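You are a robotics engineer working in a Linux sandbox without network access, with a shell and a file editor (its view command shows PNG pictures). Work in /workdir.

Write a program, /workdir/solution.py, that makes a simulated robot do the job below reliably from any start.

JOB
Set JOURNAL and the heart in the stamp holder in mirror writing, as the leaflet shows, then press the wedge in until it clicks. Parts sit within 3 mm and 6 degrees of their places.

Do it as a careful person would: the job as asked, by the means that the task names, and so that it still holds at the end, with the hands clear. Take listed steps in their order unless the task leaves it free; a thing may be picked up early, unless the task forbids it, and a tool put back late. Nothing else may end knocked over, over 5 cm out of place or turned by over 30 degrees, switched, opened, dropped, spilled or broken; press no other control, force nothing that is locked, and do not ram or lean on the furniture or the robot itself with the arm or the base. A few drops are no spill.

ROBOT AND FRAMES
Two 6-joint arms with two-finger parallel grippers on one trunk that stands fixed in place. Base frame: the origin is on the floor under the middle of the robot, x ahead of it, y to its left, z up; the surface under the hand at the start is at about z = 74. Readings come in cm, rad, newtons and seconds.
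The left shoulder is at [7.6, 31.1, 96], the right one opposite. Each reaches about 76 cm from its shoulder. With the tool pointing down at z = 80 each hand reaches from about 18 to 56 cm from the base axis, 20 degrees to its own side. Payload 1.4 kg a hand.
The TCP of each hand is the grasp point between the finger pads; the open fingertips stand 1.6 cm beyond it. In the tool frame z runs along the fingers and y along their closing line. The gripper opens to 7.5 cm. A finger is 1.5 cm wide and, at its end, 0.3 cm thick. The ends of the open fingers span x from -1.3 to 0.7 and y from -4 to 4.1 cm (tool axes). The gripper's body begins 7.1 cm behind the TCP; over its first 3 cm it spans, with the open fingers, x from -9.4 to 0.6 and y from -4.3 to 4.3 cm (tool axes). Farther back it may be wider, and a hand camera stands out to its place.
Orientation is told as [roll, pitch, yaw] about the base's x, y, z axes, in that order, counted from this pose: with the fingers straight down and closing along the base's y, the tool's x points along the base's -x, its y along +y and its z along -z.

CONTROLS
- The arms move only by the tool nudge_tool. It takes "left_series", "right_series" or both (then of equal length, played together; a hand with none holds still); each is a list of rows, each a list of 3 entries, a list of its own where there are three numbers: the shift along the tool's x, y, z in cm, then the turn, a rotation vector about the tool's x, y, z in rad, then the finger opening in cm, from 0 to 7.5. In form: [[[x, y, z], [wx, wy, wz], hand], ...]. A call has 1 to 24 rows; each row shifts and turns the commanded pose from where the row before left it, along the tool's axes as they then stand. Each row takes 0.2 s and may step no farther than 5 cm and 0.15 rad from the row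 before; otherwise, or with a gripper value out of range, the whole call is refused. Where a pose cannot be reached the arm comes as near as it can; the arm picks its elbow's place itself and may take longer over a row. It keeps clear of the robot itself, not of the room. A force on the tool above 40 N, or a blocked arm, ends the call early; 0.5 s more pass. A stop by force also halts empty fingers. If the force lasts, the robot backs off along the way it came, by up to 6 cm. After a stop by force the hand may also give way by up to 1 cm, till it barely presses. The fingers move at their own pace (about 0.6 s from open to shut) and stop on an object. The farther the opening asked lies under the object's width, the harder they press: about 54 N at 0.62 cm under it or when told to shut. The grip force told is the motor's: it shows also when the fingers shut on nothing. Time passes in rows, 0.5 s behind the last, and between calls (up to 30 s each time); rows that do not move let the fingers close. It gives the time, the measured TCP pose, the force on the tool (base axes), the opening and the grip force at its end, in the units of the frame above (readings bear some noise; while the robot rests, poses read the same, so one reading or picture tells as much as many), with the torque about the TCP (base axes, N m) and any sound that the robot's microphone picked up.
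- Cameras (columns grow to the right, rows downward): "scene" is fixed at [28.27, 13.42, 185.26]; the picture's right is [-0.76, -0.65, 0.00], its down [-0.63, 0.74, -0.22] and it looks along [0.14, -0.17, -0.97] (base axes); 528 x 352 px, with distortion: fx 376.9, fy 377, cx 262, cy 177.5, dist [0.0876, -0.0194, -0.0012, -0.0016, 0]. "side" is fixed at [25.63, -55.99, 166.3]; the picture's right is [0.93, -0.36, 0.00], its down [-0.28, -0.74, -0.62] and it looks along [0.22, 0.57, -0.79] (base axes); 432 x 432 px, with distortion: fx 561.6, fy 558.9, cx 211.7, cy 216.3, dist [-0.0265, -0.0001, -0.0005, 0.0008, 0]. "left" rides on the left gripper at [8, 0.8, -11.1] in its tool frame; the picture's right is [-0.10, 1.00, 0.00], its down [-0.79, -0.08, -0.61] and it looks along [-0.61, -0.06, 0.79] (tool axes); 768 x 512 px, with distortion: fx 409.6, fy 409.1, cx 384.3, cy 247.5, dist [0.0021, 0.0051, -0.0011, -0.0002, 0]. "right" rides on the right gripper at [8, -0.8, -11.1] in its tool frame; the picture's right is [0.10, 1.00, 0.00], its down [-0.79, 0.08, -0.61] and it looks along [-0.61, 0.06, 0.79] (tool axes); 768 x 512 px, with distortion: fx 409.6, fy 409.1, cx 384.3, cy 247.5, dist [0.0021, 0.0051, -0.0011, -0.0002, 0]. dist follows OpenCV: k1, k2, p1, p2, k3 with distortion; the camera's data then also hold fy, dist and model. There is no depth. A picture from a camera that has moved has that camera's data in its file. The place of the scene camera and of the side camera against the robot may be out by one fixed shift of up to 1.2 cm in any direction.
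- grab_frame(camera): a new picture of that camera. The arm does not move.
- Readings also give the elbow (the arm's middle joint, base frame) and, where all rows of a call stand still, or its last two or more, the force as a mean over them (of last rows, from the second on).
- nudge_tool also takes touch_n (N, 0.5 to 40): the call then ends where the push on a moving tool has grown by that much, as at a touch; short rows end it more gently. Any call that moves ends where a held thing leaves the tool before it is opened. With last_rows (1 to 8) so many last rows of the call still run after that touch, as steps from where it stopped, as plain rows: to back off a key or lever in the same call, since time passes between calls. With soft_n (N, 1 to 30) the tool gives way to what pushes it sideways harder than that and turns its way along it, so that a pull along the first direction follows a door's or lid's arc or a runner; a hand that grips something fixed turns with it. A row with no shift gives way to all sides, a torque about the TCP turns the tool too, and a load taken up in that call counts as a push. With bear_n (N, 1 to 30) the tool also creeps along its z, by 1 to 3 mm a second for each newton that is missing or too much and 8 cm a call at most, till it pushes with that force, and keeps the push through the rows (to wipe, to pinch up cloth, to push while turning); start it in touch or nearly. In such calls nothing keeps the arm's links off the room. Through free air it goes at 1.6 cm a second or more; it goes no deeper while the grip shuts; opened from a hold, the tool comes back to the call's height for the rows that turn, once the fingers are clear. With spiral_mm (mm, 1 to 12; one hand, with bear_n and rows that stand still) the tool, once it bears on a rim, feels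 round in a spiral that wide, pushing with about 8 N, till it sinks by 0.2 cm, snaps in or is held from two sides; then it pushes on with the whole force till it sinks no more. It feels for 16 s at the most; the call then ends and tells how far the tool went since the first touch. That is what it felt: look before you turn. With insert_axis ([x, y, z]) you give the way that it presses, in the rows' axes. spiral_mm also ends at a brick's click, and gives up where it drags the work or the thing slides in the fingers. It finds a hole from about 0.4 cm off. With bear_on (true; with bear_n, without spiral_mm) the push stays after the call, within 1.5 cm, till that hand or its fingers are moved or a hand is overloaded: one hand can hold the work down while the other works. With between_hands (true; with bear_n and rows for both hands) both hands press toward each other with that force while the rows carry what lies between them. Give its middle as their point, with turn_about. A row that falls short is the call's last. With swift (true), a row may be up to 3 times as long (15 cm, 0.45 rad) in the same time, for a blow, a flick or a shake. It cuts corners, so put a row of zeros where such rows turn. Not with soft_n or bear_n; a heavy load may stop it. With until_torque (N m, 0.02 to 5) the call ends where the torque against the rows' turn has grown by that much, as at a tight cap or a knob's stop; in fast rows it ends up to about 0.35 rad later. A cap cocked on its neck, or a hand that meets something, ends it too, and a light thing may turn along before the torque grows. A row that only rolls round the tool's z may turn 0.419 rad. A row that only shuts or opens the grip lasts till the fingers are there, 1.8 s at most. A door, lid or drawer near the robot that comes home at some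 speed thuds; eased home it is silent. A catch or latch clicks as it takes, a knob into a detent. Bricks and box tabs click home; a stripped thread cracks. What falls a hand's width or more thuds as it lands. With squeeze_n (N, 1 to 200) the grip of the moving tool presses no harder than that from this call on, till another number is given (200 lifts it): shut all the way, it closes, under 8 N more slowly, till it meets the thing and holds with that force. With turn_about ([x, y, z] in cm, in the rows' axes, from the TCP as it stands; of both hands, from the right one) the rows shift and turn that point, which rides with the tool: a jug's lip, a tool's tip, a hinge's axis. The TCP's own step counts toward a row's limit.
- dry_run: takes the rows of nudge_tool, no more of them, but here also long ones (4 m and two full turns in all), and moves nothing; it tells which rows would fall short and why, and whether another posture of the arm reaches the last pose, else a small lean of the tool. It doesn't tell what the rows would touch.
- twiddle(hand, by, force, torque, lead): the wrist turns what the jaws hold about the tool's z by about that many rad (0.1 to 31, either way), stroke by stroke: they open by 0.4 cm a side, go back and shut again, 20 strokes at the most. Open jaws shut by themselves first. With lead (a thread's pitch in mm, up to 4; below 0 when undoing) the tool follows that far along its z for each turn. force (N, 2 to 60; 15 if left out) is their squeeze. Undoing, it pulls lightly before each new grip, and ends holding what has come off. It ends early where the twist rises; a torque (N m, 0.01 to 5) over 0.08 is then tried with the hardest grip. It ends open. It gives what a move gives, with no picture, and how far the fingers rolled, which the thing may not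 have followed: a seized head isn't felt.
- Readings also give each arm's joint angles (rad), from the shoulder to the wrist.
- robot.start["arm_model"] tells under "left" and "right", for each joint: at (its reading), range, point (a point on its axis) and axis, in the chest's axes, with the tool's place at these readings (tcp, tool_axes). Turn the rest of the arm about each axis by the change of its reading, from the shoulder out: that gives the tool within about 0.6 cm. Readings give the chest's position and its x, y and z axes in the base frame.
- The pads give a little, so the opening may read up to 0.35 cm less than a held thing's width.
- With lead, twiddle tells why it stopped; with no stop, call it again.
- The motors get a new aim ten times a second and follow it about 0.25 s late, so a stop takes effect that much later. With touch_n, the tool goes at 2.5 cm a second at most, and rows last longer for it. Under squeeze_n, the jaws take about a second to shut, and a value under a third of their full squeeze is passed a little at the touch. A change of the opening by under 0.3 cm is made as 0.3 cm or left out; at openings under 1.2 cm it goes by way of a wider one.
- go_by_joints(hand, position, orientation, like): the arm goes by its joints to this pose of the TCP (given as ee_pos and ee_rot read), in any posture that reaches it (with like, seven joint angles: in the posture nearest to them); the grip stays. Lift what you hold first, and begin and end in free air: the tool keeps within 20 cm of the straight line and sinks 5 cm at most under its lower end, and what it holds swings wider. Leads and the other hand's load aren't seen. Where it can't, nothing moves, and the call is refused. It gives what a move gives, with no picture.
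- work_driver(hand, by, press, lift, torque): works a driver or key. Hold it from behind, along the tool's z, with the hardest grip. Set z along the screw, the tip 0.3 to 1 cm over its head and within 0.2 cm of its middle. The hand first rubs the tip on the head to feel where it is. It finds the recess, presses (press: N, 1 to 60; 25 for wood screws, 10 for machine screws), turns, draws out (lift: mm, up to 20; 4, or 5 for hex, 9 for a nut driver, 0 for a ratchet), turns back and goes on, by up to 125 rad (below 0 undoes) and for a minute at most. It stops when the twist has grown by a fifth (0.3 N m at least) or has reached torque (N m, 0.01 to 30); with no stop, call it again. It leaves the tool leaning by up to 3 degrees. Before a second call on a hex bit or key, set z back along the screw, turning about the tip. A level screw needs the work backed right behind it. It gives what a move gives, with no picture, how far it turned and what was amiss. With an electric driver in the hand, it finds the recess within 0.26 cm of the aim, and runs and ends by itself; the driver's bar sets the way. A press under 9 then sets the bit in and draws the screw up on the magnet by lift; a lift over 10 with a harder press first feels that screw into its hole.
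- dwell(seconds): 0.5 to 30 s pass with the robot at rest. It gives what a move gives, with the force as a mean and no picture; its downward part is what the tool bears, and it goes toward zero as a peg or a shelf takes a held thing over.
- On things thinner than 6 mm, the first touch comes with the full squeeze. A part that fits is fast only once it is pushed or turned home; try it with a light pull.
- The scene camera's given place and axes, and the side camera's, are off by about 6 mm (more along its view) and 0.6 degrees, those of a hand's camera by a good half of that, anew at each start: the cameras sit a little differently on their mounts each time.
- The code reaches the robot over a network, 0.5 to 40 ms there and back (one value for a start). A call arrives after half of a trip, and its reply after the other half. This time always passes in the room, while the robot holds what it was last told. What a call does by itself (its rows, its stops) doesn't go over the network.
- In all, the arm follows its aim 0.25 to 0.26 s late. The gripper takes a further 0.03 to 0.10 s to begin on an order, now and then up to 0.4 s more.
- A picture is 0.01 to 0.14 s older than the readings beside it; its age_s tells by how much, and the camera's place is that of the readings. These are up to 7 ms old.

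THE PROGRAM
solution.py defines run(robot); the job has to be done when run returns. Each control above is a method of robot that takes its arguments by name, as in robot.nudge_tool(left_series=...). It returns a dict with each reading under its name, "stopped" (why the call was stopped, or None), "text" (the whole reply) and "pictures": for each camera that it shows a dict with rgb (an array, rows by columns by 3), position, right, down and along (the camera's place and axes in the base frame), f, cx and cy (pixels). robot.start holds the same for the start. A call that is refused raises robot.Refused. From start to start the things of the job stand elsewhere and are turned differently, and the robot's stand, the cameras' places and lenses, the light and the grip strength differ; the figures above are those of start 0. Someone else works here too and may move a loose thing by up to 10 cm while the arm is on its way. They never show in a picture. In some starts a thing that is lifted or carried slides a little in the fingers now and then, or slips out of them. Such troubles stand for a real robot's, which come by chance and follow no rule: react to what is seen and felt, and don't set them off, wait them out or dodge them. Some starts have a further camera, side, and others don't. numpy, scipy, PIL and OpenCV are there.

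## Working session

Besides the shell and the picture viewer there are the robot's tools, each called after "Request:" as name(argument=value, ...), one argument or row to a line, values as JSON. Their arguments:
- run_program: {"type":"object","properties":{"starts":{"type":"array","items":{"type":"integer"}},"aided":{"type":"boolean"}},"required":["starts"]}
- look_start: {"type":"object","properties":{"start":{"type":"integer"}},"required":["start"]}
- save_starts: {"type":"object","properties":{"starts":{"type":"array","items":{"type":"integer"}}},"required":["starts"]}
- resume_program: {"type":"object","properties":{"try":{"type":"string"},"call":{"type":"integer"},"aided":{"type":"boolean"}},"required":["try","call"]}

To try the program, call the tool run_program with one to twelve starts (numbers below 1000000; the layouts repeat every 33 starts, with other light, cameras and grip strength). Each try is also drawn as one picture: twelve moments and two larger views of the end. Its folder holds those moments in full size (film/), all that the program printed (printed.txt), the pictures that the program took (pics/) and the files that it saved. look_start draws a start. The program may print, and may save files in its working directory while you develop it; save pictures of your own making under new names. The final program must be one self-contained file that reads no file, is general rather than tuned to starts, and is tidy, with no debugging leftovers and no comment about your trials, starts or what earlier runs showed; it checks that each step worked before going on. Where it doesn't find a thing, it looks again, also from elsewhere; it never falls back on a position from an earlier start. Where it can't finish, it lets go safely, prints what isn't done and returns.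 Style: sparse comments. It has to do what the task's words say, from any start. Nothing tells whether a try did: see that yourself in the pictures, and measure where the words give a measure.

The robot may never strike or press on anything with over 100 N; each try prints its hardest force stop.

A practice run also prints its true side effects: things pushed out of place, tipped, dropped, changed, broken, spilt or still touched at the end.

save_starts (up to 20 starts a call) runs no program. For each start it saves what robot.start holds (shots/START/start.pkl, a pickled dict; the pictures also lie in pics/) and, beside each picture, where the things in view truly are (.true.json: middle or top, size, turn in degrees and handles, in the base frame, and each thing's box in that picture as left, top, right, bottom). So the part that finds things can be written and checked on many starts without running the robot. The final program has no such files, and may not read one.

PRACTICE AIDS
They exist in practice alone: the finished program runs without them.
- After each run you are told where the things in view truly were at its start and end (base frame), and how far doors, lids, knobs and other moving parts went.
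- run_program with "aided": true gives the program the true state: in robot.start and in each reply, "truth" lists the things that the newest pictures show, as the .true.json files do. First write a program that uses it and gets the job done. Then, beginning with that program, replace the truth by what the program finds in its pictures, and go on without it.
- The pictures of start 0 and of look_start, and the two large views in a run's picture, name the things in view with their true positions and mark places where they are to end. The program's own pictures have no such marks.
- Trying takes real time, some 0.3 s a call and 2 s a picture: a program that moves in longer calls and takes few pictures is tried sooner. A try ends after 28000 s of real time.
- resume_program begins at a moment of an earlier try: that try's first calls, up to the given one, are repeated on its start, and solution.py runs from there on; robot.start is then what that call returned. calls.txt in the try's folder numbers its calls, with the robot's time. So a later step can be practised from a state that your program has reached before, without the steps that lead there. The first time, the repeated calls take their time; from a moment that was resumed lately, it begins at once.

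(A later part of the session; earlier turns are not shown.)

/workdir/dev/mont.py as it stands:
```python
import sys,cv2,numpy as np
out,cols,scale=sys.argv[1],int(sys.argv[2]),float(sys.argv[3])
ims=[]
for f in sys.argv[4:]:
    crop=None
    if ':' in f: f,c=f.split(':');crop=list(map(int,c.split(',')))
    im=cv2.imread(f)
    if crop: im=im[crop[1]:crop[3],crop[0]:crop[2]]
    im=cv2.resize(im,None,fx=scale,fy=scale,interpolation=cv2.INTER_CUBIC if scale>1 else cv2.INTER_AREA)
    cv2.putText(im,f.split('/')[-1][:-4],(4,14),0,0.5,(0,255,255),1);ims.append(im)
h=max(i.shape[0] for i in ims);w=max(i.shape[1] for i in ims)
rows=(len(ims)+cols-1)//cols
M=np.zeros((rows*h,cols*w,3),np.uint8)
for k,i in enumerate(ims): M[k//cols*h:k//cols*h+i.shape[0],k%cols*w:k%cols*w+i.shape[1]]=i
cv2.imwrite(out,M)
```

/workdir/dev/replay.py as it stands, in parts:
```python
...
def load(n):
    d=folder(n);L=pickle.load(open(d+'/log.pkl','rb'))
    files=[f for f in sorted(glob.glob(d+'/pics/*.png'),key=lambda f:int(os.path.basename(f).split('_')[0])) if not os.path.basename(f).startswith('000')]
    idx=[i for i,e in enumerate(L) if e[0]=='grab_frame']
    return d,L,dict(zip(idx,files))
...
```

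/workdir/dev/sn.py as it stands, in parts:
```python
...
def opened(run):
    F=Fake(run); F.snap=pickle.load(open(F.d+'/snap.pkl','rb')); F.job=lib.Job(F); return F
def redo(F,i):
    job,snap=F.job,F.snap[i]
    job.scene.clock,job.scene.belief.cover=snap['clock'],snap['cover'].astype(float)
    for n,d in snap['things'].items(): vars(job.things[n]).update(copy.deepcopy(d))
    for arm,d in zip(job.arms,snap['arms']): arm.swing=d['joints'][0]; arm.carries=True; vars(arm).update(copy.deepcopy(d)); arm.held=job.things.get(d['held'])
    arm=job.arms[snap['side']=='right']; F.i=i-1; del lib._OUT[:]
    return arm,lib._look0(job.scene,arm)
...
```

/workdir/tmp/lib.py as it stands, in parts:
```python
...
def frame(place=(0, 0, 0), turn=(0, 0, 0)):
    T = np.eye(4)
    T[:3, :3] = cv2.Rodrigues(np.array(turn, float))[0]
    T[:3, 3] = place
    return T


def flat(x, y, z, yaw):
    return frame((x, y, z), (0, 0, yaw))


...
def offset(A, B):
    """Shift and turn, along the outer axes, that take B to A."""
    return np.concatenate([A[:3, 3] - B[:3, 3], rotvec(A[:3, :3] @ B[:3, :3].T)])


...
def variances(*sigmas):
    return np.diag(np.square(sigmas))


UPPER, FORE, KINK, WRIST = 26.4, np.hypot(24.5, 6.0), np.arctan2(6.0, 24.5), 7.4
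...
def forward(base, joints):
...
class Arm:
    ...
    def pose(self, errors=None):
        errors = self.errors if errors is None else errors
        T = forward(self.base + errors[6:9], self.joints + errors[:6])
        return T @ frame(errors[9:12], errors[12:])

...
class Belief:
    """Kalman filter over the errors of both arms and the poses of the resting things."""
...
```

Request:
run_program(
  starts=[5,10,13,24,16,17,18,20],
  aided=true,
)

```text
start 5: the program ran to its end; ended at 144 s after 87 calls; force stops 0; side effects: none; picture: runs/022_start5/film.png
truly, at the start (base frame, cm): stamp holder middle [48.7, 2.4, 75.0], turned 45.0 degrees; letter j block middle [58.2, 22.3, 75.6], turned -94.0 degrees; letter o block middle [52.3, 22.8, 75.6], turned -94.0 degrees; letter u block middle [48.5, -15.6, 75.6], turned -108.0 degrees; letter r block middle [54.2, -17.5, 75.6], turned -108.0 degrees; letter n block middle [52.7, 28.3, 75.6], turned -94.0 degrees; letter a block middle [59.1, 33.3, 75.6], turned -94.0 degrees; letter l block middle [53.1, 33.8, 75.6], turned -94.0 degrees; heart block middle [46.8, -20.8, 75.6], turned -108.0 degrees; locking wedge middle [45.1, -26.1, 75.5], turned -108.0 degrees; grey type tray middle [55.7, 28.0, 74.4], turned -94.0 degrees; letter e block middle [58.7, 27.8, 75.6], turned -94.0 degrees; white type tray middle [49.6, -21.8, 74.4], turned -108.0 degrees; letter s block middle [52.5, -22.7, 75.6], turned -108.0 degrees; letter t block middle [50.8, -27.9, 75.6], turned -108.0 degrees
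truly, at the end (base frame, cm): stamp holder middle [29.5, 0.1, 75.0], turned -89.0 degrees; letter j block middle [37.5, 0.3, 75.3], turned 148.0 degrees; letter o block middle [52.3, 22.8, 75.6], turned -94.0 degrees; letter u block middle [48.5, -15.6, 75.6], turned -108.0 degrees; letter r block middle [54.2, -17.5, 75.6], turned -108.0 degrees; letter n block middle [52.7, 28.3, 75.6], turned -94.0 degrees; letter a block middle [59.1, 33.3, 75.6], turned -94.0 degrees; letter l block middle [53.1, 33.8, 75.6], turned -94.0 degrees; heart block middle [46.8, -20.8, 75.6], turned -108.0 degrees; locking wedge middle [45.1, -26.1, 75.5], turned -108.0 degrees; letter t block middle [50.8, -27.9, 75.6], turned -108.0 degrees; white type tray middle [49.6, -21.8, 74.4], turned -108.0 degrees; grey type tray middle [55.7, 28.0, 74.4], turned -94.0 degrees; letter s block middle [52.5, -22.7, 75.6], turned -108.0 degrees; letter e block middle [58.7, 27.8, 75.6], turned -94.0 degrees
stopped: the J does not go into the slot
not done: set the J, set the O, set the U, set the R, set the N, set the A, set the L, set the heart, set the wedge, press the wedge in
calls 88 real 100

start 10: the program ran to its end; ended at 405 s after 278 calls; force stops 0; side effects: none; picture: runs/022_start10/film.png
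truly, at the start (base frame, cm): stamp holder middle [38.0, -5.6, 75.0], turned -66.0 degrees; letter j block middle [52.3, 20.5, 75.6], turned -58.0 degrees; letter o block middle [47.3, 17.3, 75.6], turned -58.0 degrees; letter u block middle [46.6, -26.8, 75.6], turned -122.0 degrees; letter r block middle [51.7, -30.0, 75.6], turned -122.0 degrees; letter n block middle [44.3, 21.9, 75.6], turned -58.0 degrees; letter a block middle [46.5, 29.8, 75.6], turned -58.0 degrees; letter l block middle [41.4, 26.6, 75.6], turned -58.0 degrees; heart block middle [43.7, -31.4, 75.6], turned -122.0 degrees; locking wedge middle [40.8, -36.1, 75.5], turned -122.0 degrees; white type tray middle [46.2, -33.0, 74.4], turned -122.0 degrees; letter s block middle [48.8, -34.6, 75.6], turned -122.0 degrees; letter t block middle [45.8, -39.3, 75.6], turned -122.0 degrees; letter e block middle [49.4, 25.1, 75.6], turned -58.0 degrees; grey type tray middle [46.9, 23.5, 74.4], turned -58.0 degrees
truly, at the end (base frame, cm): stamp holder middle [27.7, -4.4, 75.0], turned -89.0 degrees; letter j block middle [27.9, -10.7, 76.2], turned -88.0 degrees; letter o block middle [27.8, -9.2, 76.2], turned -89.0 degrees; letter u block middle [27.8, -7.6, 76.2], turned -89.0 degrees; letter r block middle [27.8, -5.9, 76.2], turned -89.0 degrees; letter n block middle [27.7, -4.3, 76.2], turned -89.0 degrees; letter a block middle [27.7, -2.7, 76.2], turned -89.0 degrees; letter l block middle [27.7, -1.2, 76.2], turned -89.0 degrees; heart block middle [27.6, 0.3, 76.2], turned -89.0 degrees; locking wedge middle [27.6, 1.9, 76.1], turned -89.0 degrees; letter t block middle [45.8, -39.3, 75.6], turned -122.0 degrees; white type tray middle [46.2, -33.0, 74.4], turned -122.0 degrees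; letter s block middle [48.8, -34.6, 75.6], turned -122.0 degrees; grey type tray middle [46.9, 23.5, 74.4], turned -58.0 degrees; letter e block middle [49.4, 25.1, 75.6], turned -58.0 degrees
done
calls 279 real 277

start 13: the program ran to its end; ended at 509 s after 325 calls; force stops 0; side effects: none; picture: runs/022_start13/film.png
truly, at the start (base frame, cm): stamp holder middle [63.8, 0.1, 75.0], turned -134.0 degrees; letter j block middle [60.9, 23.7, 75.6], turned -65.0 degrees; letter o block middle [55.5, 21.2, 75.6], turned -65.0 degrees; letter u block middle [44.3, -19.7, 75.6], turned -64.0 degrees; letter r block middle [49.6, -17.0, 75.6], turned -64.0 degrees; letter n block middle [53.1, 26.2, 75.6], turned -65.0 degrees; letter a block middle [56.2, 33.7, 75.6], turned -65.0 degrees; letter l block middle [50.8, 31.2, 75.6], turned -65.0 degrees; heart block middle [46.7, -24.6, 75.6], turned -64.0 degrees; locking wedge middle [49.1, -29.6, 75.5], turned -64.0 degrees; white type tray middle [49.4, -23.3, 74.4], turned -64.0 degrees; letter t block middle [54.5, -26.9, 75.6], turned -64.0 degrees; letter s block middle [52.1, -22.0, 75.6], turned -64.0 degrees; grey type tray middle [55.8, 27.4, 74.4], turned -65.0 degrees; letter e block middle [58.6, 28.7, 75.6], turned -65.0 degrees
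truly, at the end (base frame, cm): stamp holder middle [27.7, -3.1, 75.0], turned -89.0 degrees; letter j block middle [27.8, -9.5, 76.2], turned -88.0 degrees; letter o block middle [27.8, -8.0, 76.2], turned -89.0 degrees; letter u block middle [27.8, -6.3, 76.2], turned -89.0 degrees; letter r block middle [27.7, -4.7, 76.2], turned -89.0 degrees; letter n block middle [27.7, -3.0, 76.2], turned -89.0 degrees; letter a block middle [27.7, -1.4, 76.2], turned -89.0 degrees; letter l block middle [27.7, 0.1, 76.2], turned -89.0 degrees; heart block middle [27.6, 1.6, 76.2], turned -89.0 degrees; locking wedge middle [27.6, 3.2, 76.1], turned 91.0 degrees; white type tray middle [49.4, -23.3, 74.4], turned -64.0 degrees; letter t block middle [54.5, -26.9, 75.6], turned -64.0 degrees; letter s block middle [52.1, -22.0, 75.6], turned -64.0 degrees; grey type tray middle [55.8, 27.4, 74.4], turned -65.0 degrees; letter e block middle [58.6, 28.7, 75.6], turned -65.0 degrees
done
calls 326 real 340

start 24: the program ran to its end; ended at 518 s after 352 calls; force stops 0; side effects: none; picture: runs/022_start24/film.png
truly, at the start (base frame, cm): stamp holder middle [68.2, -3.9, 75.0], turned -98.0 degrees; letter j block middle [55.8, 9.2, 75.6], turned -102.0 degrees; letter o block middle [49.9, 10.4, 75.6], turned -102.0 degrees; letter u block middle [57.9, -22.3, 75.6], turned -117.0 degrees; letter r block middle [63.3, -25.0, 75.6], turned -117.0 degrees; letter n block middle [51.0, 15.8, 75.6], turned -102.0 degrees; letter a block middle [58.0, 19.9, 75.6], turned -102.0 degrees; letter l block middle [52.1, 21.1, 75.6], turned -102.0 degrees; heart block middle [55.5, -27.3, 75.6], turned -117.0 degrees; locking wedge middle [53.0,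 -32.2, 75.5], turned -117.0 degrees; letter t block middle [58.4, -34.9, 75.6], turned -117.0 degrees
truly, at the end (base frame, cm): stamp holder middle [32.0, -1.3, 75.0], turned -80.0 degrees; letter j block middle [33.1, -7.5, 76.2], turned -80.0 degrees; letter o block middle [32.8, -6.1, 76.2], turned -80.0 degrees; letter u block middle [32.5, -4.4, 76.2], turned -80.0 degrees; letter r block middle [32.2, -2.8, 76.2], turned -80.0 degrees; letter n block middle [32.0, -1.2, 76.2], turned -80.0 degrees; letter a block middle [31.7, 0.4, 76.2], turned -80.0 degrees; letter l block middle [31.4, 1.9, 76.2], turned -80.0 degrees; heart block middle [31.2, 3.3, 76.2], turned -80.0 degrees; locking wedge middle [30.9, 4.9, 76.1], turned -80.0 degrees; letter t block middle [58.4, -34.9, 75.6], turned -117.0 degrees; white type tray middle [58.1, -28.6, 74.4], turned -117.0 degrees; letter s block middle [60.8, -29.9, 75.6], turned -117.0 degrees
done
calls 353 real 345

start 16: the program ran to its end; ended at 417 s after 270 calls; force stops 0; side effects: none; picture: runs/022_start16/film.png
truly, at the start (base frame, cm): stamp holder middle [48.0, -6.3, 75.0], turned 97.0 degrees; letter j block middle [42.7, 10.9, 75.6], turned -113.0 degrees; letter o block middle [37.2, 13.3, 75.6], turned -113.0 degrees; letter u block middle [49.2, -26.0, 75.6], turned -100.0 degrees; letter r block middle [55.1, -27.1, 75.6], turned -100.0 degrees; letter n block middle [39.4, 18.3, 75.6], turned -113.0 degrees; letter a block middle [47.1, 21.0, 75.6], turned -113.0 degrees; letter l block middle [41.6, 23.4, 75.6], turned -113.0 degrees; heart block middle [48.2, -31.4, 75.6], turned -100.0 degrees; locking wedge middle [47.3, -36.9, 75.5], turned -100.0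 degrees; grey type tray middle [42.1, 17.1, 74.4], turned -113.0 degrees; letter e block middle [44.9, 15.9, 75.6], turned -113.0 degrees; letter t block middle [53.2, -37.9, 75.6], turned -100.0 degrees; white type tray middle [51.2, -32.0, 74.4], turned -100.0 degrees; letter s block middle [54.1, -32.5, 75.6], turned -100.0 degrees
truly, at the end (base frame, cm): stamp holder middle [28.0, -3.1, 75.0], turned -91.0 degrees; letter j block middle [28.0, -9.5, 76.2], turned -90.0 degrees; letter o block middle [28.0, -8.0, 76.2], turned -90.0 degrees; letter u block middle [28.0, -6.4, 76.2], turned -90.0 degrees; letter r block middle [28.0, -4.8, 76.2], turned -90.0 degrees; letter n block middle [28.0, -3.1, 76.2], turned -90.0 degrees; letter a block middle [28.0, -1.5, 76.2], turned -90.0 degrees; letter l block middle [28.0, 0.1, 76.2], turned -90.0 degrees; heart block middle [28.0, 1.6, 76.2], turned -91.0 degrees; locking wedge middle [28.1, 3.1, 76.1], turned 89.0 degrees; letter t block middle [53.2, -37.9, 75.6], turned -100.0 degrees; white type tray middle [51.2, -32.0, 74.4], turned -100.0 degrees; letter s block middle [54.1, -32.5, 75.6], turned -100.0 degrees; grey type tray middle [42.1, 17.1, 74.4], turned -113.0 degrees; letter e block middle [44.9, 15.9, 75.6], turned -113.0 degrees
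done
calls 271 real 289

start 17: the program ran to its end; ended at 435 s after 286 calls; force stops 0; side effects: none; picture: runs/022_start17/film.png
truly, at the start (base frame, cm): stamp holder middle [44.9, 0.1, 75.0], turned 33.0 degrees; letter j block middle [50.3, 16.0, 75.6], turned -119.0 degrees; letter o block middle [45.1, 18.9, 75.6], turned -119.0 degrees; letter u block middle [35.8, -24.0, 75.6], turned -62.0 degrees; letter r block middle [41.1, -21.2, 75.6], turned -62.0 degrees; letter n block middle [47.7, 23.7, 75.6], turned -119.0 degrees; letter a block middle [55.7, 25.5, 75.6], turned -119.0 degrees; letter l block middle [50.4, 28.5, 75.6], turned -119.0 degrees; heart block middle [38.4, -28.9, 75.6], turned -62.0 degrees; locking wedge middle [41.0, -33.7, 75.5], turned -62.0 degrees; letter s block middle [43.7, -26.1, 75.6], turned -62.0 degrees; white type tray middle [41.1, -27.5, 74.4], turned -62.0 degrees; letter t block middle [46.3, -30.9, 75.6], turned -62.0 degrees; grey type tray middle [50.4, 22.2, 74.4], turned -119.0 degrees; letter e block middle [53.0, 20.8, 75.6], turned -119.0 degrees
truly, at the end (base frame, cm): stamp holder middle [25.9, -3.3, 75.0], turned -92.0 degrees; letter j block middle [25.7, -9.7, 76.2], turned -92.0 degrees; letter o block middle [25.8, -8.2, 76.2], turned -92.0 degrees; letter u block middle [25.8, -6.6, 76.2], turned -92.0 degrees; letter r block middle [25.8, -4.9, 76.2], turned -92.0 degrees; letter n block middle [25.9, -3.3, 76.2], turned -92.0 degrees; letter a block middle [25.9, -1.7, 76.2], turned -92.0 degrees; letter l block middle [26.0, -0.1, 76.2], turned -92.0 degrees; heart block middle [26.1, 1.3, 76.2], turned -92.0 degrees; locking wedge middle [26.1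, 2.9, 76.1], turned 90.0 degrees; white type tray middle [41.1, -27.5, 74.4], turned -62.0 degrees; letter t block middle [46.3, -30.9, 75.6], turned -62.0 degrees; letter s block middle [43.7, -26.1, 75.6], turned -62.0 degrees; grey type tray middle [50.4, 22.2, 74.4], turned -119.0 degrees; letter e block middle [53.0, 20.8, 75.6], turned -119.0 degrees
the holder slipped out of the fingers
done
calls 287 real 292

start 18: the program ran to its end; ended at 514 s after 333 calls; force stops 0; side effects: none; picture: runs/022_start18/film.png
truly, at the start (base frame, cm): stamp holder middle [52.8, 1.1, 75.0], turned -24.0 degrees; letter j block middle [38.4, 17.6, 75.6], turned -130.0 degrees; letter o block middle [33.7, 21.5, 75.6], turned -130.0 degrees; letter u block middle [50.9, -23.9, 75.6], turned -57.0 degrees; letter r block middle [56.0, -20.7, 75.6], turned -57.0 degrees; letter n block middle [37.3, 25.7, 75.6], turned -130.0 degrees; letter a block middle [45.4, 26.1, 75.6], turned -130.0 degrees; letter l block middle [40.8, 29.9, 75.6], turned -130.0 degrees; heart block middle [53.9, -28.5, 75.6], turned -57.0 degrees; locking wedge middle [56.9, -33.2, 75.5], turned -57.0 degrees; letter e block middle [41.9, 21.8, 75.6], turned -130.0 degrees; grey type tray middle [39.6, 23.8, 74.4], turned -130.0 degrees; white type tray middle [56.5, -26.9, 74.4], turned -57.0 degrees; letter s block middle [59.0, -25.3, 75.6], turned -57.0 degrees; letter t block middle [62.0, -29.9, 75.6], turned -57.0 degrees
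truly, at the end (base frame, cm): stamp holder middle [26.1, -2.9, 75.0], turned -88.0 degrees; letter j block middle [26.3, -9.3, 76.2], turned -88.0 degrees; letter o block middle [26.2, -7.8, 76.2], turned -88.0 degrees; letter u block middle [26.2, -6.2, 76.2], turned -88.0 degrees; letter r block middle [26.1, -4.5, 76.2], turned -88.0 degrees; letter n block middle [26.0, -2.9, 76.2], turned -88.0 degrees; letter a block middle [26.0, -1.3, 76.2], turned -88.0 degrees; letter l block middle [26.0, 0.2, 76.2], turned -88.0 degrees; heart block middle [25.9, 1.7, 76.2], turned -88.0 degrees; locking wedge middle [25.8, 3.4, 76.1], turned 93.0 degrees; grey type tray middle [39.6, 23.8, 74.4], turned -130.0 degrees; letter e block middle [41.9, 21.8, 75.6], turned -130.0 degrees; white type tray middle [56.5, -26.9, 74.4], turned -57.0 degrees
done
calls 334 real 343

start 20: the program ran to its end; ended at 509 s after 330 calls; force stops 0; side effects: none; picture: runs/022_start20/film.png
truly, at the start (base frame, cm): stamp holder middle [57.5, 2.6, 75.0], turned -148.0 degrees; letter j block middle [57.9, 18.5, 75.6], turned -116.0 degrees; letter o block middle [52.5, 21.1, 75.6], turned -116.0 degrees; letter u block middle [49.7, -20.4, 75.6], turned -99.0 degrees; letter r block middle [55.6, -21.4, 75.6], turned -99.0 degrees; letter n block middle [54.9, 26.1, 75.6], turned -116.0 degrees; letter a block middle [62.7, 28.4, 75.6], turned -116.0 degrees; letter l block middle [57.3, 31.0, 75.6], turned -116.0 degrees; heart block middle [48.8, -25.9, 75.6], turned -99.0 degrees; locking wedge middle [48.0, -31.3, 75.5], turned -99.0 degrees; letter t block middle [53.9, -32.2, 75.6], turned -99.0 degrees; white type tray middle [51.8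, -26.3, 74.4], turned -99.0 degrees; letter s block middle [54.8, -26.8, 75.6], turned -99.0 degrees; grey type tray middle [57.6, 24.8, 74.4], turned -116.0 degrees
truly, at the end (base frame, cm): stamp holder middle [28.8, 1.8, 75.0], turned -93.0 degrees; letter j block middle [28.6, -4.6, 76.2], turned -92.0 degrees; letter o block middle [28.6, -3.1, 76.2], turned -92.0 degrees; letter u block middle [28.7, -1.4, 76.2], turned -92.0 degrees; letter r block middle [28.8, 0.2, 76.2], turned -92.0 degrees; letter n block middle [28.8, 1.8, 76.2], turned -92.0 degrees; letter a block middle [28.9, 3.5, 76.2], turned -92.0 degrees; letter l block middle [29.0, 5.0, 76.2], turned -92.0 degrees; heart block middle [29.0, 6.5, 76.2], turned -92.0 degrees; locking wedge middle [29.1, 8.1, 76.1], turned 87.0 degrees; letter t block middle [53.9, -32.2, 75.6], turned -99.0 degrees; white type tray middle [51.8, -26.3, 74.4], turned -99.0 degrees; letter s block middle [54.8, -26.8, 75.6], turned -99.0 degrees; grey type tray middle [57.6, 24.8, 74.4], turned -116.0 degrees
done
calls 331 real 334
```

```bash
cd /workdir && cat dev/replay.py | head -40; cat > dev/data.py <<'E'
"""python dev/data.py RUN... : sightings with truth -> tmp/data_RUN.pkl"""
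import sys; sys.path[:0]=['/workdir/dev']
from sn import *
from lib import *
def nm(n): return 'holder' if 'holder' in n else 'wedge' if 'wedge' in n else 'heart' if 'heart' in n else n.split()[1].upper() if 'letter' in n else n
def truth(F,i):
    tr=F.log[i][2].get('truth'); tr=tr['things'] if isinstance(tr,dict) else tr
    return {nm(t['name']):t for t in tr or []}
if __name__=='__main__':
  up=lib.Belief.update
  for run in sys.argv[1:]:
    F=opened(run); out=[]
    def update(s,arm,sightings):
        cur['s']+=[(t.name,seen,noise,arm.pose()) for t,seen,noise,rest in sightings]; up(s,arm,sightings)
    lib.Belief.update=update
    for i in sorted(F.snap):
        cur=dict(i=i,s=[],truth=truth(F,i)); arm,p=redo(F,i)
        cur.update(side=arm.side,joints=arm.joints,mount=arm.mount,held=getattr(arm.held,'name',None),grip=arm.grip,pose=arm.pose(),errors=arm.errors,things={n:t.pose for n,t in F.job.things.items()}); out.append(cur)
    pickle.dump(out,open(f'/workdir/tmp/data_{run}.pkl','wb'))
E
python - <<'E'
import pickle
L=pickle.load(open('/workdir/runs/022_start5/log.pkl','rb'))
print([ (i,l[0]) for i,l in enumerate(L[:8])]); print(L[5][2]['truth'][:2] if isinstance(L[5][2]['truth'],list) else L[5][2]['truth'])
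E
```

```text
import sys,os,glob,pickle,numpy as np,cv2
sys.path.insert(0,'/workdir/tmp')
def folder(n):
    return n if os.path.isdir(str(n)) else glob.glob(f'/workdir/runs/{n}*')[0]
def load(n):
    d=folder(n);L=pickle.load(open(d+'/log.pkl','rb'))
    files=[f for f in sorted(glob.glob(d+'/pics/*.png'),key=lambda f:int(os.path.basename(f).split('_')[0])) if not os.path.basename(f).startswith('000')]
    idx=[i for i,e in enumerate(L) if e[0]=='grab_frame']
    return d,L,dict(zip(idx,files))
def rgb(f): return cv2.imread(f)[...,::-1].copy()
class End(BaseException): pass
class Fake:
    Refused=type('Refused',(Exception,),{})
    def __init__(s,n,stop=None):
        s.d,s.L,s.F=load(n);s.i=0;s.stop=stop;s.start=dict(s.L[0][2])
        s.start['pictures']={k:dict(v,rgb=rgb(f'{s.d}/pics/000_{k}.png')) for k,v in s.start['pictures'].items()}
    def reply(s,i):
        n,k,x=s.L[i];x=dict(x)
        if n=='grab_frame': x['pictures']={c:dict(v,rgb=rgb(s.F[i])) for c,v in x['pictures'].items()}
        return x
    def __getattr__(s,n):
        def f(**k):
            s.i+=1
            if s.i>=len(s.L) or (s.stop and s.i>s.stop) or s.L[s.i][0]!=n or set(k)!=set(s.L[s.i][1]): raise End(s.i)
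            return s.reply(s.i)
        return f
def overlay(lib,pic,items,im=None,z=1):
    im=cv2.resize(np.clip(pic.rgb*1.3,0,255).astype(np.uint8)[...,::-1],None,fx=z,fy=z,interpolation=cv2.INTER_CUBIC) if im is None else im
    for th,T in items:
        P,_=lib.sample(lib.apply(T,th.edges),.25);P=P[~lib.hidden(P,pic.pose[:3,3],th,T,-.02)]
        for u,ok in zip((pic.project(P)+.5)*z,pic.shows(P)): cv2.circle(im,tuple(u.astype(int)),1,(0,255,0) if ok else (0,0,255),-1)
    return im
if __name__=='__main__':
    d,L,F=load(sys.argv[1]);cols,sc=sys.argv[2:4];out=[]
    for a in sys.argv[4:]:
        i,_,c=a.partition(':');out.append(F[int(i)]+(':'+c if c else ''))
    os.system(f'python /workdir/dev/mont.py /workdir/tmp/a.png {cols} {sc} '+' '.join(out))
[(0, 'start'), (1, 'nudge_tool'), (2, 'nudge_tool'), (3, 'grab_frame'), (4, 'nudge_tool'), (5, 'grab_frame'), (6, 'nudge_tool'), (7, 'grab_frame')]
[{'name': 'stamp holder', 'centre': [48.7, 2.4, 75.0], 'size': [16.4, 3.6, 2.1], 'yaw': 45.0, 'tilt': 0, 'foot_top_z': [74.0, 76.1]}, {'name': 'letter j block', 'centre': [58.2, 22.3, 75.6], 'size': [1.2, 1.8, 2.5], 'yaw': -94.0, 'tilt': 0, 'foot_top_z': [74.4, 76.9]}]
```

```bash
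cd /workdir && (python dev/data.py 022_start5 022_start10 022_start13 022_start24 & python dev/data.py 022_start16 022_start17 022_start18 022_start20; wait) 2>&1 | tail; ls -la tmp/data_*; grep -v -e ends -e like runs/022_start5/dbg.txt | cut -c1-200 | sed -n 18,75p
```

```text
       ~~~~~^^^
TypeError: 'function' object is not subscriptable
Traceback (most recent call last):
  File "/workdir/dev/data.py", line 17, in <module>
    cur=dict(i=i,s=[],truth=truth(F,i)); arm,p=redo(F,i)
                            ~~~~~^^^^^
  File "/workdir/dev/data.py", line 7, in truth
    tr=F.log[i][2].get('truth'); tr=tr['things'] if isinstance(tr,dict) else tr
       ~~~~~^^^
TypeError: 'function' object is not subscriptable
 33 PICK J left [57.27 22.54 74.4 ] -1.65 tilt 0.20 span 1.20 at [-0.   -0.3   2.76]
 35  look left A1.0 J0.9 E0.8  w [-0.    0.04 -0.03]
 38  at grip [ 0.06 -0.12 -0.04]
 39  shut 1.11 [ 0.1  -0.1  -0.03]
 40   hand J 0.85 27 [-0.04 -0.02  0.01 -0.    0.01 -0.  ]
 40  look left O0.9 N0.9 A1.0 E0.8  w [-0.01 -0.03  0.01]
 40 PUT J [39.  8. 74.] -0.79
 42   hand J 0.96 28 [ 0.01  0.01 -0.   -0.    0.   -0.  ]
 42  look left   w [0. 0. 0.]
 47  look left J0.9 O0.6  w [-0.02  0.02 -0.01]
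 47 PICK J right [39.02  8.12 74.  ] -0.78 tilt 0.00 span 1.80 at [-0.2   0.    3.09]
 50  look right ho0.7 J0.6  w [-0.    0.    0.02]
 54  at grip [0.01 0.09 0.1 ]
 55  shut 1.71 [0.01 0.11 0.11]
 56   hand J 0.15 40 [ 0.07 -0.01  0.   -0.    0.03 -0.  ]
 56  look right   w [0. 0. 0.]
 58   hand J 0.25 40 [ 0.12 -0.01  0.    0.    0.05 -0.  ]
 58  look right ho0.7  w [0. 0. 0.]
 58 INSERT J [4.05 0.09 4.67] 28.31
 58 find holder [28.8  -0.82]
 60   hand J 0.23 40 [ 0.03 -0.01  0.   -0.    0.01 -0.  ]
 60  look right   w [0. 0. 0.]
 62   hand J 0.14 37 [-0.05 -0.01  0.   -0.   -0.02 -0.  ]
 62  look right ho0.8  w [0. 0. 0.]
 64   hand J 0.39 38 [ 0.09  0.01  0.   -0.    0.04  0.  ]
 64  look right ho0.8  w [0. 0. 0.]
 64 INSERT J [3.76 0.18 4.79] 28.31
 64 find holder [28.78 -0.82]
 66   hand J 0.25 40 [ 0.07 -0.01  0.   -0.    0.03 -0.  ]
 66  look right ho0.8  w [0. 0. 0.]
 68   hand J 0.29 38 [0.1  0.04 0.   0.   0.04 0.  ]
 68  look right ho0.8  w [0. 0. 0.]
 68 INSERT J [3.83 0.22 4.71] 28.31
 68 find holder [28.8  -0.83]
 70   hand J 0.11 37 [-0.05 -0.    0.   -0.   -0.02 -0.  ]
 70  look right ho0.8  w [0. 0. 0.]
 72   hand J 0.13 39 [ 0.11 -0.    0.    0.    0.04  0.  ]
 72  look right ho0.8  w [0. 0. 0.]
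 72 INSERT J [3.87 0.31 4.64] 28.31
 72 find holder [28.8  -0.78]
 74   hand J 0.25 40 [ 0.06 -0.01  0.   -0.    0.02 -0.  ]
 74  look right ho0.8  w [0. 0. 0.]
 76   hand J 0.18 39 [ 0.03 -0.01  0.    0.    0.01  0.  ]
 76  look right ho0.8  w [0. 0. 0.]
 76 INSERT J [3.87 0.27 4.7 ] 28.31
 76 find holder [28.73 -0.74]
 78   hand J 0.16 38 [-0.01 -0.    0.   -0.   -0.    0.  ]
 78  look right ho0.8  w [0. 0. 0.]
 78 PUT J [37.  0. 74.] 2.62
 81   hand J 0.11 37 [-0.04  0.    0.    0.   -0.02 -0.  ]
 81  look right ho0.9  w [-0.   -0.    0.07]
 86  look right ho0.9 J0.8  w [-0.04 -0.02  0.03]ls: cannot access 'tmp/data_*': No such file or directory
```

```bash
cd /workdir && sed -i 's/F.log\[i\]/F.L[i]/' dev/data.py && (python dev/data.py 022_start5 022_start10 022_start13 022_start24 & python dev/data.py 022_start16 022_start17 022_start18 022_start20; wait) 2>&1 | tail; ls -la tmp/data_*
cat > tmp/e1.py <<'E'
import sys; sys.path[:0]=['/workdir/dev','/workdir/tmp']
import pickle,numpy as np
from lib import *
from scipy.optimize import least_squares
np.set_printoptions(suppress=True,precision=3,linewidth=200)
def load(run):
    D=pickle.load(open(f'/workdir/tmp/data_{run}.pkl','rb')); out={'left':[],'right':[]}
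    for c in D:
        for n,seen,noise,ap in c['s']:
            t=c['truth'].get(n)
            if t and t['tilt']<2:
                T=flat(*t['centre'][:2],t['foot_top_z'][0],np.radians(t['yaw']))
                out[c['side']].append((c['i'],n,c['joints'],seen,noise,T,c['held'],c['mount']))
    return out
if __name__=='__main__':
  run=sys.argv[1]
  for side,S in load(run).items():
    base=np.array([6,30*(1 if side=='left' else -1),96.])
    for i,n,q,seen,noise,T,held,m in S:
        if n=='holder' or 'all' in sys.argv:
            g=offset(forward(base,q)@seen,T); print(side,i,n,held,q.round(2),g[:3].round(2),g[3:].round(3))
E
python tmp/e1.py 022_start5
```

```text
-rw-r--r-- 1 agent agent 392046 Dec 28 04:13 tmp/data_022_start10.pkl
-rw-r--r-- 1 agent agent 490189 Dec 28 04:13 tmp/data_022_start13.pkl
-rw-r--r-- 1 agent agent 384899 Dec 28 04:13 tmp/data_022_start16.pkl
-rw-r--r-- 1 agent agent 412965 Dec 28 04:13 tmp/data_022_start17.pkl
-rw-r--r-- 1 agent agent 479821 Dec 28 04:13 tmp/data_022_start18.pkl
-rw-r--r-- 1 agent agent 476200 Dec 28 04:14 tmp/data_022_start20.pkl
-rw-r--r-- 1 agent agent 517751 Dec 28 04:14 tmp/data_022_start24.pkl
-rw-r--r-- 1 agent agent 171942 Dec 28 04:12 tmp/data_022_start5.pkl
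left 5 holder None [-0.19  1.02  0.72  1.39  0.07  0.3 ] [ 1.02 -0.68 -1.1 ] [ 0.009 -0.024  0.024]
left 19 holder None [-0.59  1.07  0.78  1.24  0.21 -1.38] [ 0.53 -0.48 -0.01] [-0.025 -0.036  0.022]
left 33 holder None [-0.92  0.48  1.81  0.66 -0.12  0.61] [-0.1  -1.21  0.22] [-0.025 -0.041  0.01 ]
right 12 holder None [0.14 0.81 1.08 1.25 0.01 0.02] [ 2.07  1.15 -1.68] [ 0.002 -0.066 -0.065]
right 16 holder None [ 0.41  0.9   1.    1.28 -0.17 -0.96] [ 1.15  0.78 -0.95] [-0.001 -0.053 -0.05 ]
right 50 holder None [ 0.97  1.14  0.66  1.29 -0.01 -1.33] [-0.54  0.9  -0.35] [ 0.019 -0.028 -0.055]
right 58 holder J [ 0.93  0.57  1.81  0.7  -0.02 -0.6 ] [ 0.07  0.61 -0.01] [ 0.023 -0.037 -0.052]
right 62 holder J [ 1.12  0.65  1.56  0.99 -0.17 -0.91] [-0.07  0.59 -0.05] [ 0.015 -0.032 -0.047]
right 64 holder J [ 0.93  0.58  1.8   0.71 -0.01 -0.61] [ 0.02  0.62 -0.  ] [ 0.023 -0.036 -0.052]
right 66 holder J [ 1.13  0.65  1.56  0.99 -0.17 -0.91] [-0.05  0.51 -0.05] [ 0.015 -0.033 -0.049]
right 68 holder J [ 0.93  0.58  1.8   0.7  -0.01 -0.61] [ 0.06  0.61 -0.02] [ 0.022 -0.039 -0.052]
right 70 holder J [ 1.12  0.65  1.56  0.99 -0.17 -0.91] [-0.04  0.57 -0.06] [ 0.013 -0.029 -0.047]
right 72 holder J [ 0.93  0.58  1.8   0.7  -0.02 -0.61] [0.05 0.66 0.02] [ 0.024 -0.032 -0.051]
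right 74 holder J [ 1.13  0.65  1.57  0.99 -0.17 -0.9 ] [-0.01  0.46 -0.03] [ 0.013 -0.047 -0.048]
right 76 holder J [ 0.93  0.58  1.79  0.71 -0.01 -0.61] [-0.01  0.7  -0.02] [ 0.022 -0.038 -0.052]
right 78 holder J [ 1.13  0.65  1.56  1.   -0.17 -0.91] [-0.04  0.5   0.01] [ 0.022 -0.035 -0.047]
right 81 holder J [ 0.68  0.85  1.42  0.82 -0.01  1.27] [ 0.24  0.52 -0.81] [ 0.024 -0.057 -0.05 ]
right 86 holder None [ 0.66  0.78  1.33  0.99 -0.01  1.24] [ 0.32  0.87 -0.62] [-0.002 -0.025 -0.047]
```

```bash
cd /workdir && cat > tmp/e2.py <<'E'
from e1 import *
def levers(q):
    swing,sh,el,wr,side,roll=q; fore=sh+el-np.pi/2; T=forward(np.zeros(3),q)
    return np.sin(sh),np.cos(fore-KINK),np.cos(fore+wr)
MODELS={
 'A':(0,lambda q,p:(np.zeros(6),np.zeros(6)),[]),
 'mount':(6,lambda q,p:(np.zeros(6),p),[.3]*3+[.02]*3),
 'sag':(3,lambda q,p:(np.array([0,p[0]*levers(q)[0]+p[1]*(levers(q)[1]-1),p[2]*(levers(q)[1]-1),0,0,0]),np.zeros(6)),[.05]*3),
 'scale':(6,lambda q,p:(p*(q-[0,.7,1.5,1,0,0]),np.zeros(6)),[.03]*6),
 'scale+mount':(12,lambda q,p:(p[:6]*(q-[0,.7,1.5,1,0,0]),p[6:]),[.03]*6+[.3]*3+[.02]*3),
}
def fit(S,side,model,show=False):
    n,f,sig=MODELS[model]; base=np.array([6,30*(1 if side=='left' else -1),96.])
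    prior=np.r_[.03,.03,.03,.05,.05,.05,1,1,1,sig]
    W=[np.linalg.cholesky(np.linalg.inv(s[4]+variances(.06,.06,.06,.004,.004,.006))).T for s in S]
    def gaps(p):
        out=[];cache={}
        for s in S:
            if s[0] not in cache:
                dq,m=f(s[2],p[9:]); cache[s[0]]=forward(base+p[6:9],s[2]+p[:6]+dq)@frame(m[:3],m[3:])
            g=offset(cache[s[0]]@s[3],s[5])
            if abs(g[5])>2: g=offset(cache[s[0]]@s[3],s[5]@flat(0,0,0,np.pi))
            out.append(g)
        return out
    def res(p): return np.r_[np.concatenate([w@g for w,g in zip(W,gaps(p))]),p/prior]
    r=least_squares(res,np.zeros(9+n),loss='soft_l1',f_scale=2,x_scale=prior,max_nfev=8)
    G=np.array(gaps(r.x)); return r.x,G,2*r.cost/len(S)
if __name__=='__main__':
  for model in sys.argv[1:]:
    print(model);X=[];C=[]
    for k in (5,10,13,16,17,18,20,24):
        for side,S in load(f'022_start{k}').items():
            p,G,c=fit(S,side,model); h=np.array([s[1]=='holder' for s in S]); X.append(p);C.append(c)
            print(k,side[0],len(S),'%.1f'%c,'h',np.sqrt((G[h,:3]**2).mean(0)).round(2),p.round(3))
    print('chi',np.mean(C),'\nmean',np.mean(X,0),'\nsd',np.std(X,0))
E
cd tmp; (python e2.py A scale > o1.txt & python e2.py mount sag > o2.txt; wait); cat o1.txt; grep -A2 chi o2.txt
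```

```text
A
5 l 27 7.0 h [0.18 0.45 0.48] [ 0.005  0.01   0.006  0.013 -0.014  0.021  0.495  0.027  0.666]
5 r 24 12.3 h [0.12 0.4  0.4 ] [-0.     0.01  -0.001  0.021  0.016 -0.048  0.677 -0.134  0.431]
10 l 57 4.8 h [0.09 0.29 0.14] [ 0.001  0.017  0.01   0.043 -0.023  0.037  1.761  0.294  0.647]
10 r 51 5.5 h [0.11 0.19 0.15] [ 0.006  0.007  0.014 -0.037 -0.01   0.012 -0.212 -0.028  0.806]
13 l 59 4.5 h [0.2  0.27 0.25] [ 0.012  0.007  0.008 -0.018 -0.044 -0.051 -0.021  0.545  0.634]
13 r 59 8.8 h [0.17 0.22 0.17] [-0.01   0.008  0.011  0.051  0.042  0.068  1.75  -0.68   0.346]
16 l 52 4.6 h [0.1  0.13 0.12] [-0.011  0.021 -0.001  0.03   0.049  0.028  1.129 -0.56   0.828]
16 r 62 6.6 h [0.17 0.27 0.14] [-0.002 -0.002  0.009 -0.031  0.012  0.024 -0.429 -0.187  0.364]
17 l 60 7.1 h [0.11 0.21 0.26] [-0.008  0.     0.018 -0.018  0.024  0.026  0.256 -0.281  0.593]
17 r 55 8.5 h [0.24 0.38 0.32] [ 0.009  0.002  0.029 -0.031 -0.018  0.022  0.437  0.006  0.913]
18 l 56 5.9 h [0.15 0.17 0.12] [-0.016  0.017  0.003 -0.015  0.029 -0.002  0.248  0.004  0.888]
18 r 76 5.3 h [0.17 0.16 0.19] [ 0.001  0.003 -0.002 -0.035  0.007  0.032 -0.79  -0.21   0.335]
20 l 59 11.1 h [0.17 0.25 0.14] [-0.     0.007  0.009  0.047  0.012  0.001  1.23  -0.151  0.235]
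20 r 62 6.0 h [0.18 0.2  0.15] [-0.    -0.004  0.005  0.009  0.006 -0.006  0.345 -0.026  0.124]
24 l 61 5.7 h [0.13 0.16 0.16] [ 0.01   0.011  0.004 -0.012 -0.026  0.054 -0.023 -0.193  0.659]
24 r 78 8.8 h [0.5  0.54 0.22] [ 0.008 -0.006  0.012 -0.003 -0.01   0.043  0.254 -0.267  0.086]
chi 7.025385741067366 
mean [ 0.     0.007  0.008  0.001  0.003  0.016  0.444 -0.115  0.535] 
sd [0.008 0.007 0.008 0.029 0.025 0.031 0.701 0.28  0.257]
scale
5 l 27 5.9 h [0.19 0.4  0.48] [ 0.002  0.002  0.002  0.022 -0.012  0.019  0.453  0.102  0.204 -0.004  0.004  0.001 -0.007 -0.012 -0.003]
5 r 24 9.8 h [0.14 0.4  0.36] [-0.004 -0.019 -0.019  0.07   0.015 -0.046  0.946  0.039 -1.12   0.007  0.018  0.004 -0.022 -0.019  0.001]
10 l 57 3.6 h [0.1  0.29 0.14] [-0.001 -0.005 -0.01   0.082 -0.022  0.038  1.769  0.321 -0.705 -0.002  0.013 -0.005 -0.028 -0.035 -0.002]
10 r 51 3.4 h [0.09 0.2  0.12] [ 0.006 -0.016 -0.004  0.005 -0.008  0.012 -0.071 -0.044 -0.534  0.003  0.015 -0.005 -0.035 -0.029 -0.   ]
13 l 59 3.3 h [0.18 0.27 0.25] [ 0.011  0.009 -0.006 -0.005 -0.044 -0.05  -0.075  0.585  0.421 -0.001 -0.002  0.    -0.01  -0.025 -0.001]
13 r 59 6.8 h [0.11 0.15 0.19] [-0.01   0.003  0.007  0.056  0.045  0.068  1.727 -0.702  0.119 -0.002 -0.01  -0.01  -0.017 -0.031  0.004]
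16 l 52 3.8 h [0.1  0.14 0.1 ] [-0.01   0.011 -0.011  0.049  0.048  0.028  1.119 -0.608  0.229  0.001 -0.001 -0.002 -0.016 -0.024  0.   ]
16 r 62 4.6 h [0.16 0.25 0.16] [-0.001 -0.009  0.001 -0.014  0.012  0.025 -0.279 -0.217 -0.108  0.003 -0.002 -0.011 -0.03  -0.028  0.002]
17 l 60 5.9 h [0.1  0.23 0.25] [-0.012  0.005 -0.002 -0.004  0.024  0.026  0.11  -0.115  0.31  -0.005 -0.007 -0.005 -0.019 -0.031 -0.003]
17 r 55 6.0 h [0.28 0.37 0.31] [ 0.006 -0.017  0.009  0.009 -0.017  0.02   0.382  0.07  -0.242  0.001  0.001 -0.01  -0.037 -0.034  0.001]
18 l 56 3.6 h [0.11 0.14 0.12] [-0.015  0.003 -0.011  0.009  0.028 -0.001  0.084 -0.026  0.041 -0.003  0.002 -0.005 -0.025 -0.043  0.   ]
18 r 76 4.5 h [0.15 0.17 0.18] [-0.    -0.019  0.002 -0.021  0.007  0.034 -0.607 -0.164 -0.367  0.004  0.012 -0.002 -0.013 -0.019 -0.   ]
20 l 59 12.7 h [0.21 0.17 0.12] [-0.004  0.006  0.007  0.037  0.006  0.005  0.76   0.071  0.183 -0.017 -0.     0.001 -0.001 -0.001  0.003]
20 r 62 4.1 h [0.17 0.17 0.14] [-0.001 -0.007 -0.004  0.02   0.007 -0.006  0.318 -0.05  -0.203 -0.     0.    -0.003 -0.016 -0.028  0.002]
24 l 61 4.4 h [0.11 0.16 0.15] [ 0.008  0.009 -0.012  0.005 -0.024  0.053 -0.086 -0.104  0.256 -0.002  0.007  0.004 -0.005 -0.031 -0.002]
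24 r 78 8.0 h [0.47 0.54 0.23] [ 0.009 -0.009  0.     0.012 -0.011  0.043  0.235 -0.328 -0.265 -0.     0.005  0.001 -0.01  -0.015 -0.002]
chi 5.645003546068618 
mean [-0.001 -0.003 -0.003  0.021  0.003  0.017  0.424 -0.073 -0.111 -0.001  0.004 -0.003 -0.018 -0.025  0.   ] 
sd [0.008 0.01  0.008 0.029 0.025 0.031 0.659 0.301 0.406 0.005 0.008 0.005 0.01  0.01  0.002]
chi 5.955035865032919 
mean [ 0.001  0.005  0.007  0.004  0.003  0.015  0.447 -0.129 -0.062 -0.042  0.02  -0.482  0.001 -0.001  0.002] 
sd [0.007 0.006 0.008 0.03  0.024 0.027 0.682 0.28  0.25  0.046 0.038 0.283 0.003 0.003 0.004]
--
chi 6.84863876624917 
mean [ 0.     0.009  0.005  0.003  0.003  0.016  0.432 -0.124  0.55  -0.001 -0.015 -0.004] 
sd [0.008 0.011 0.01  0.031 0.025 0.032 0.73  0.298 0.408 0.008 0.022 0.018]
```

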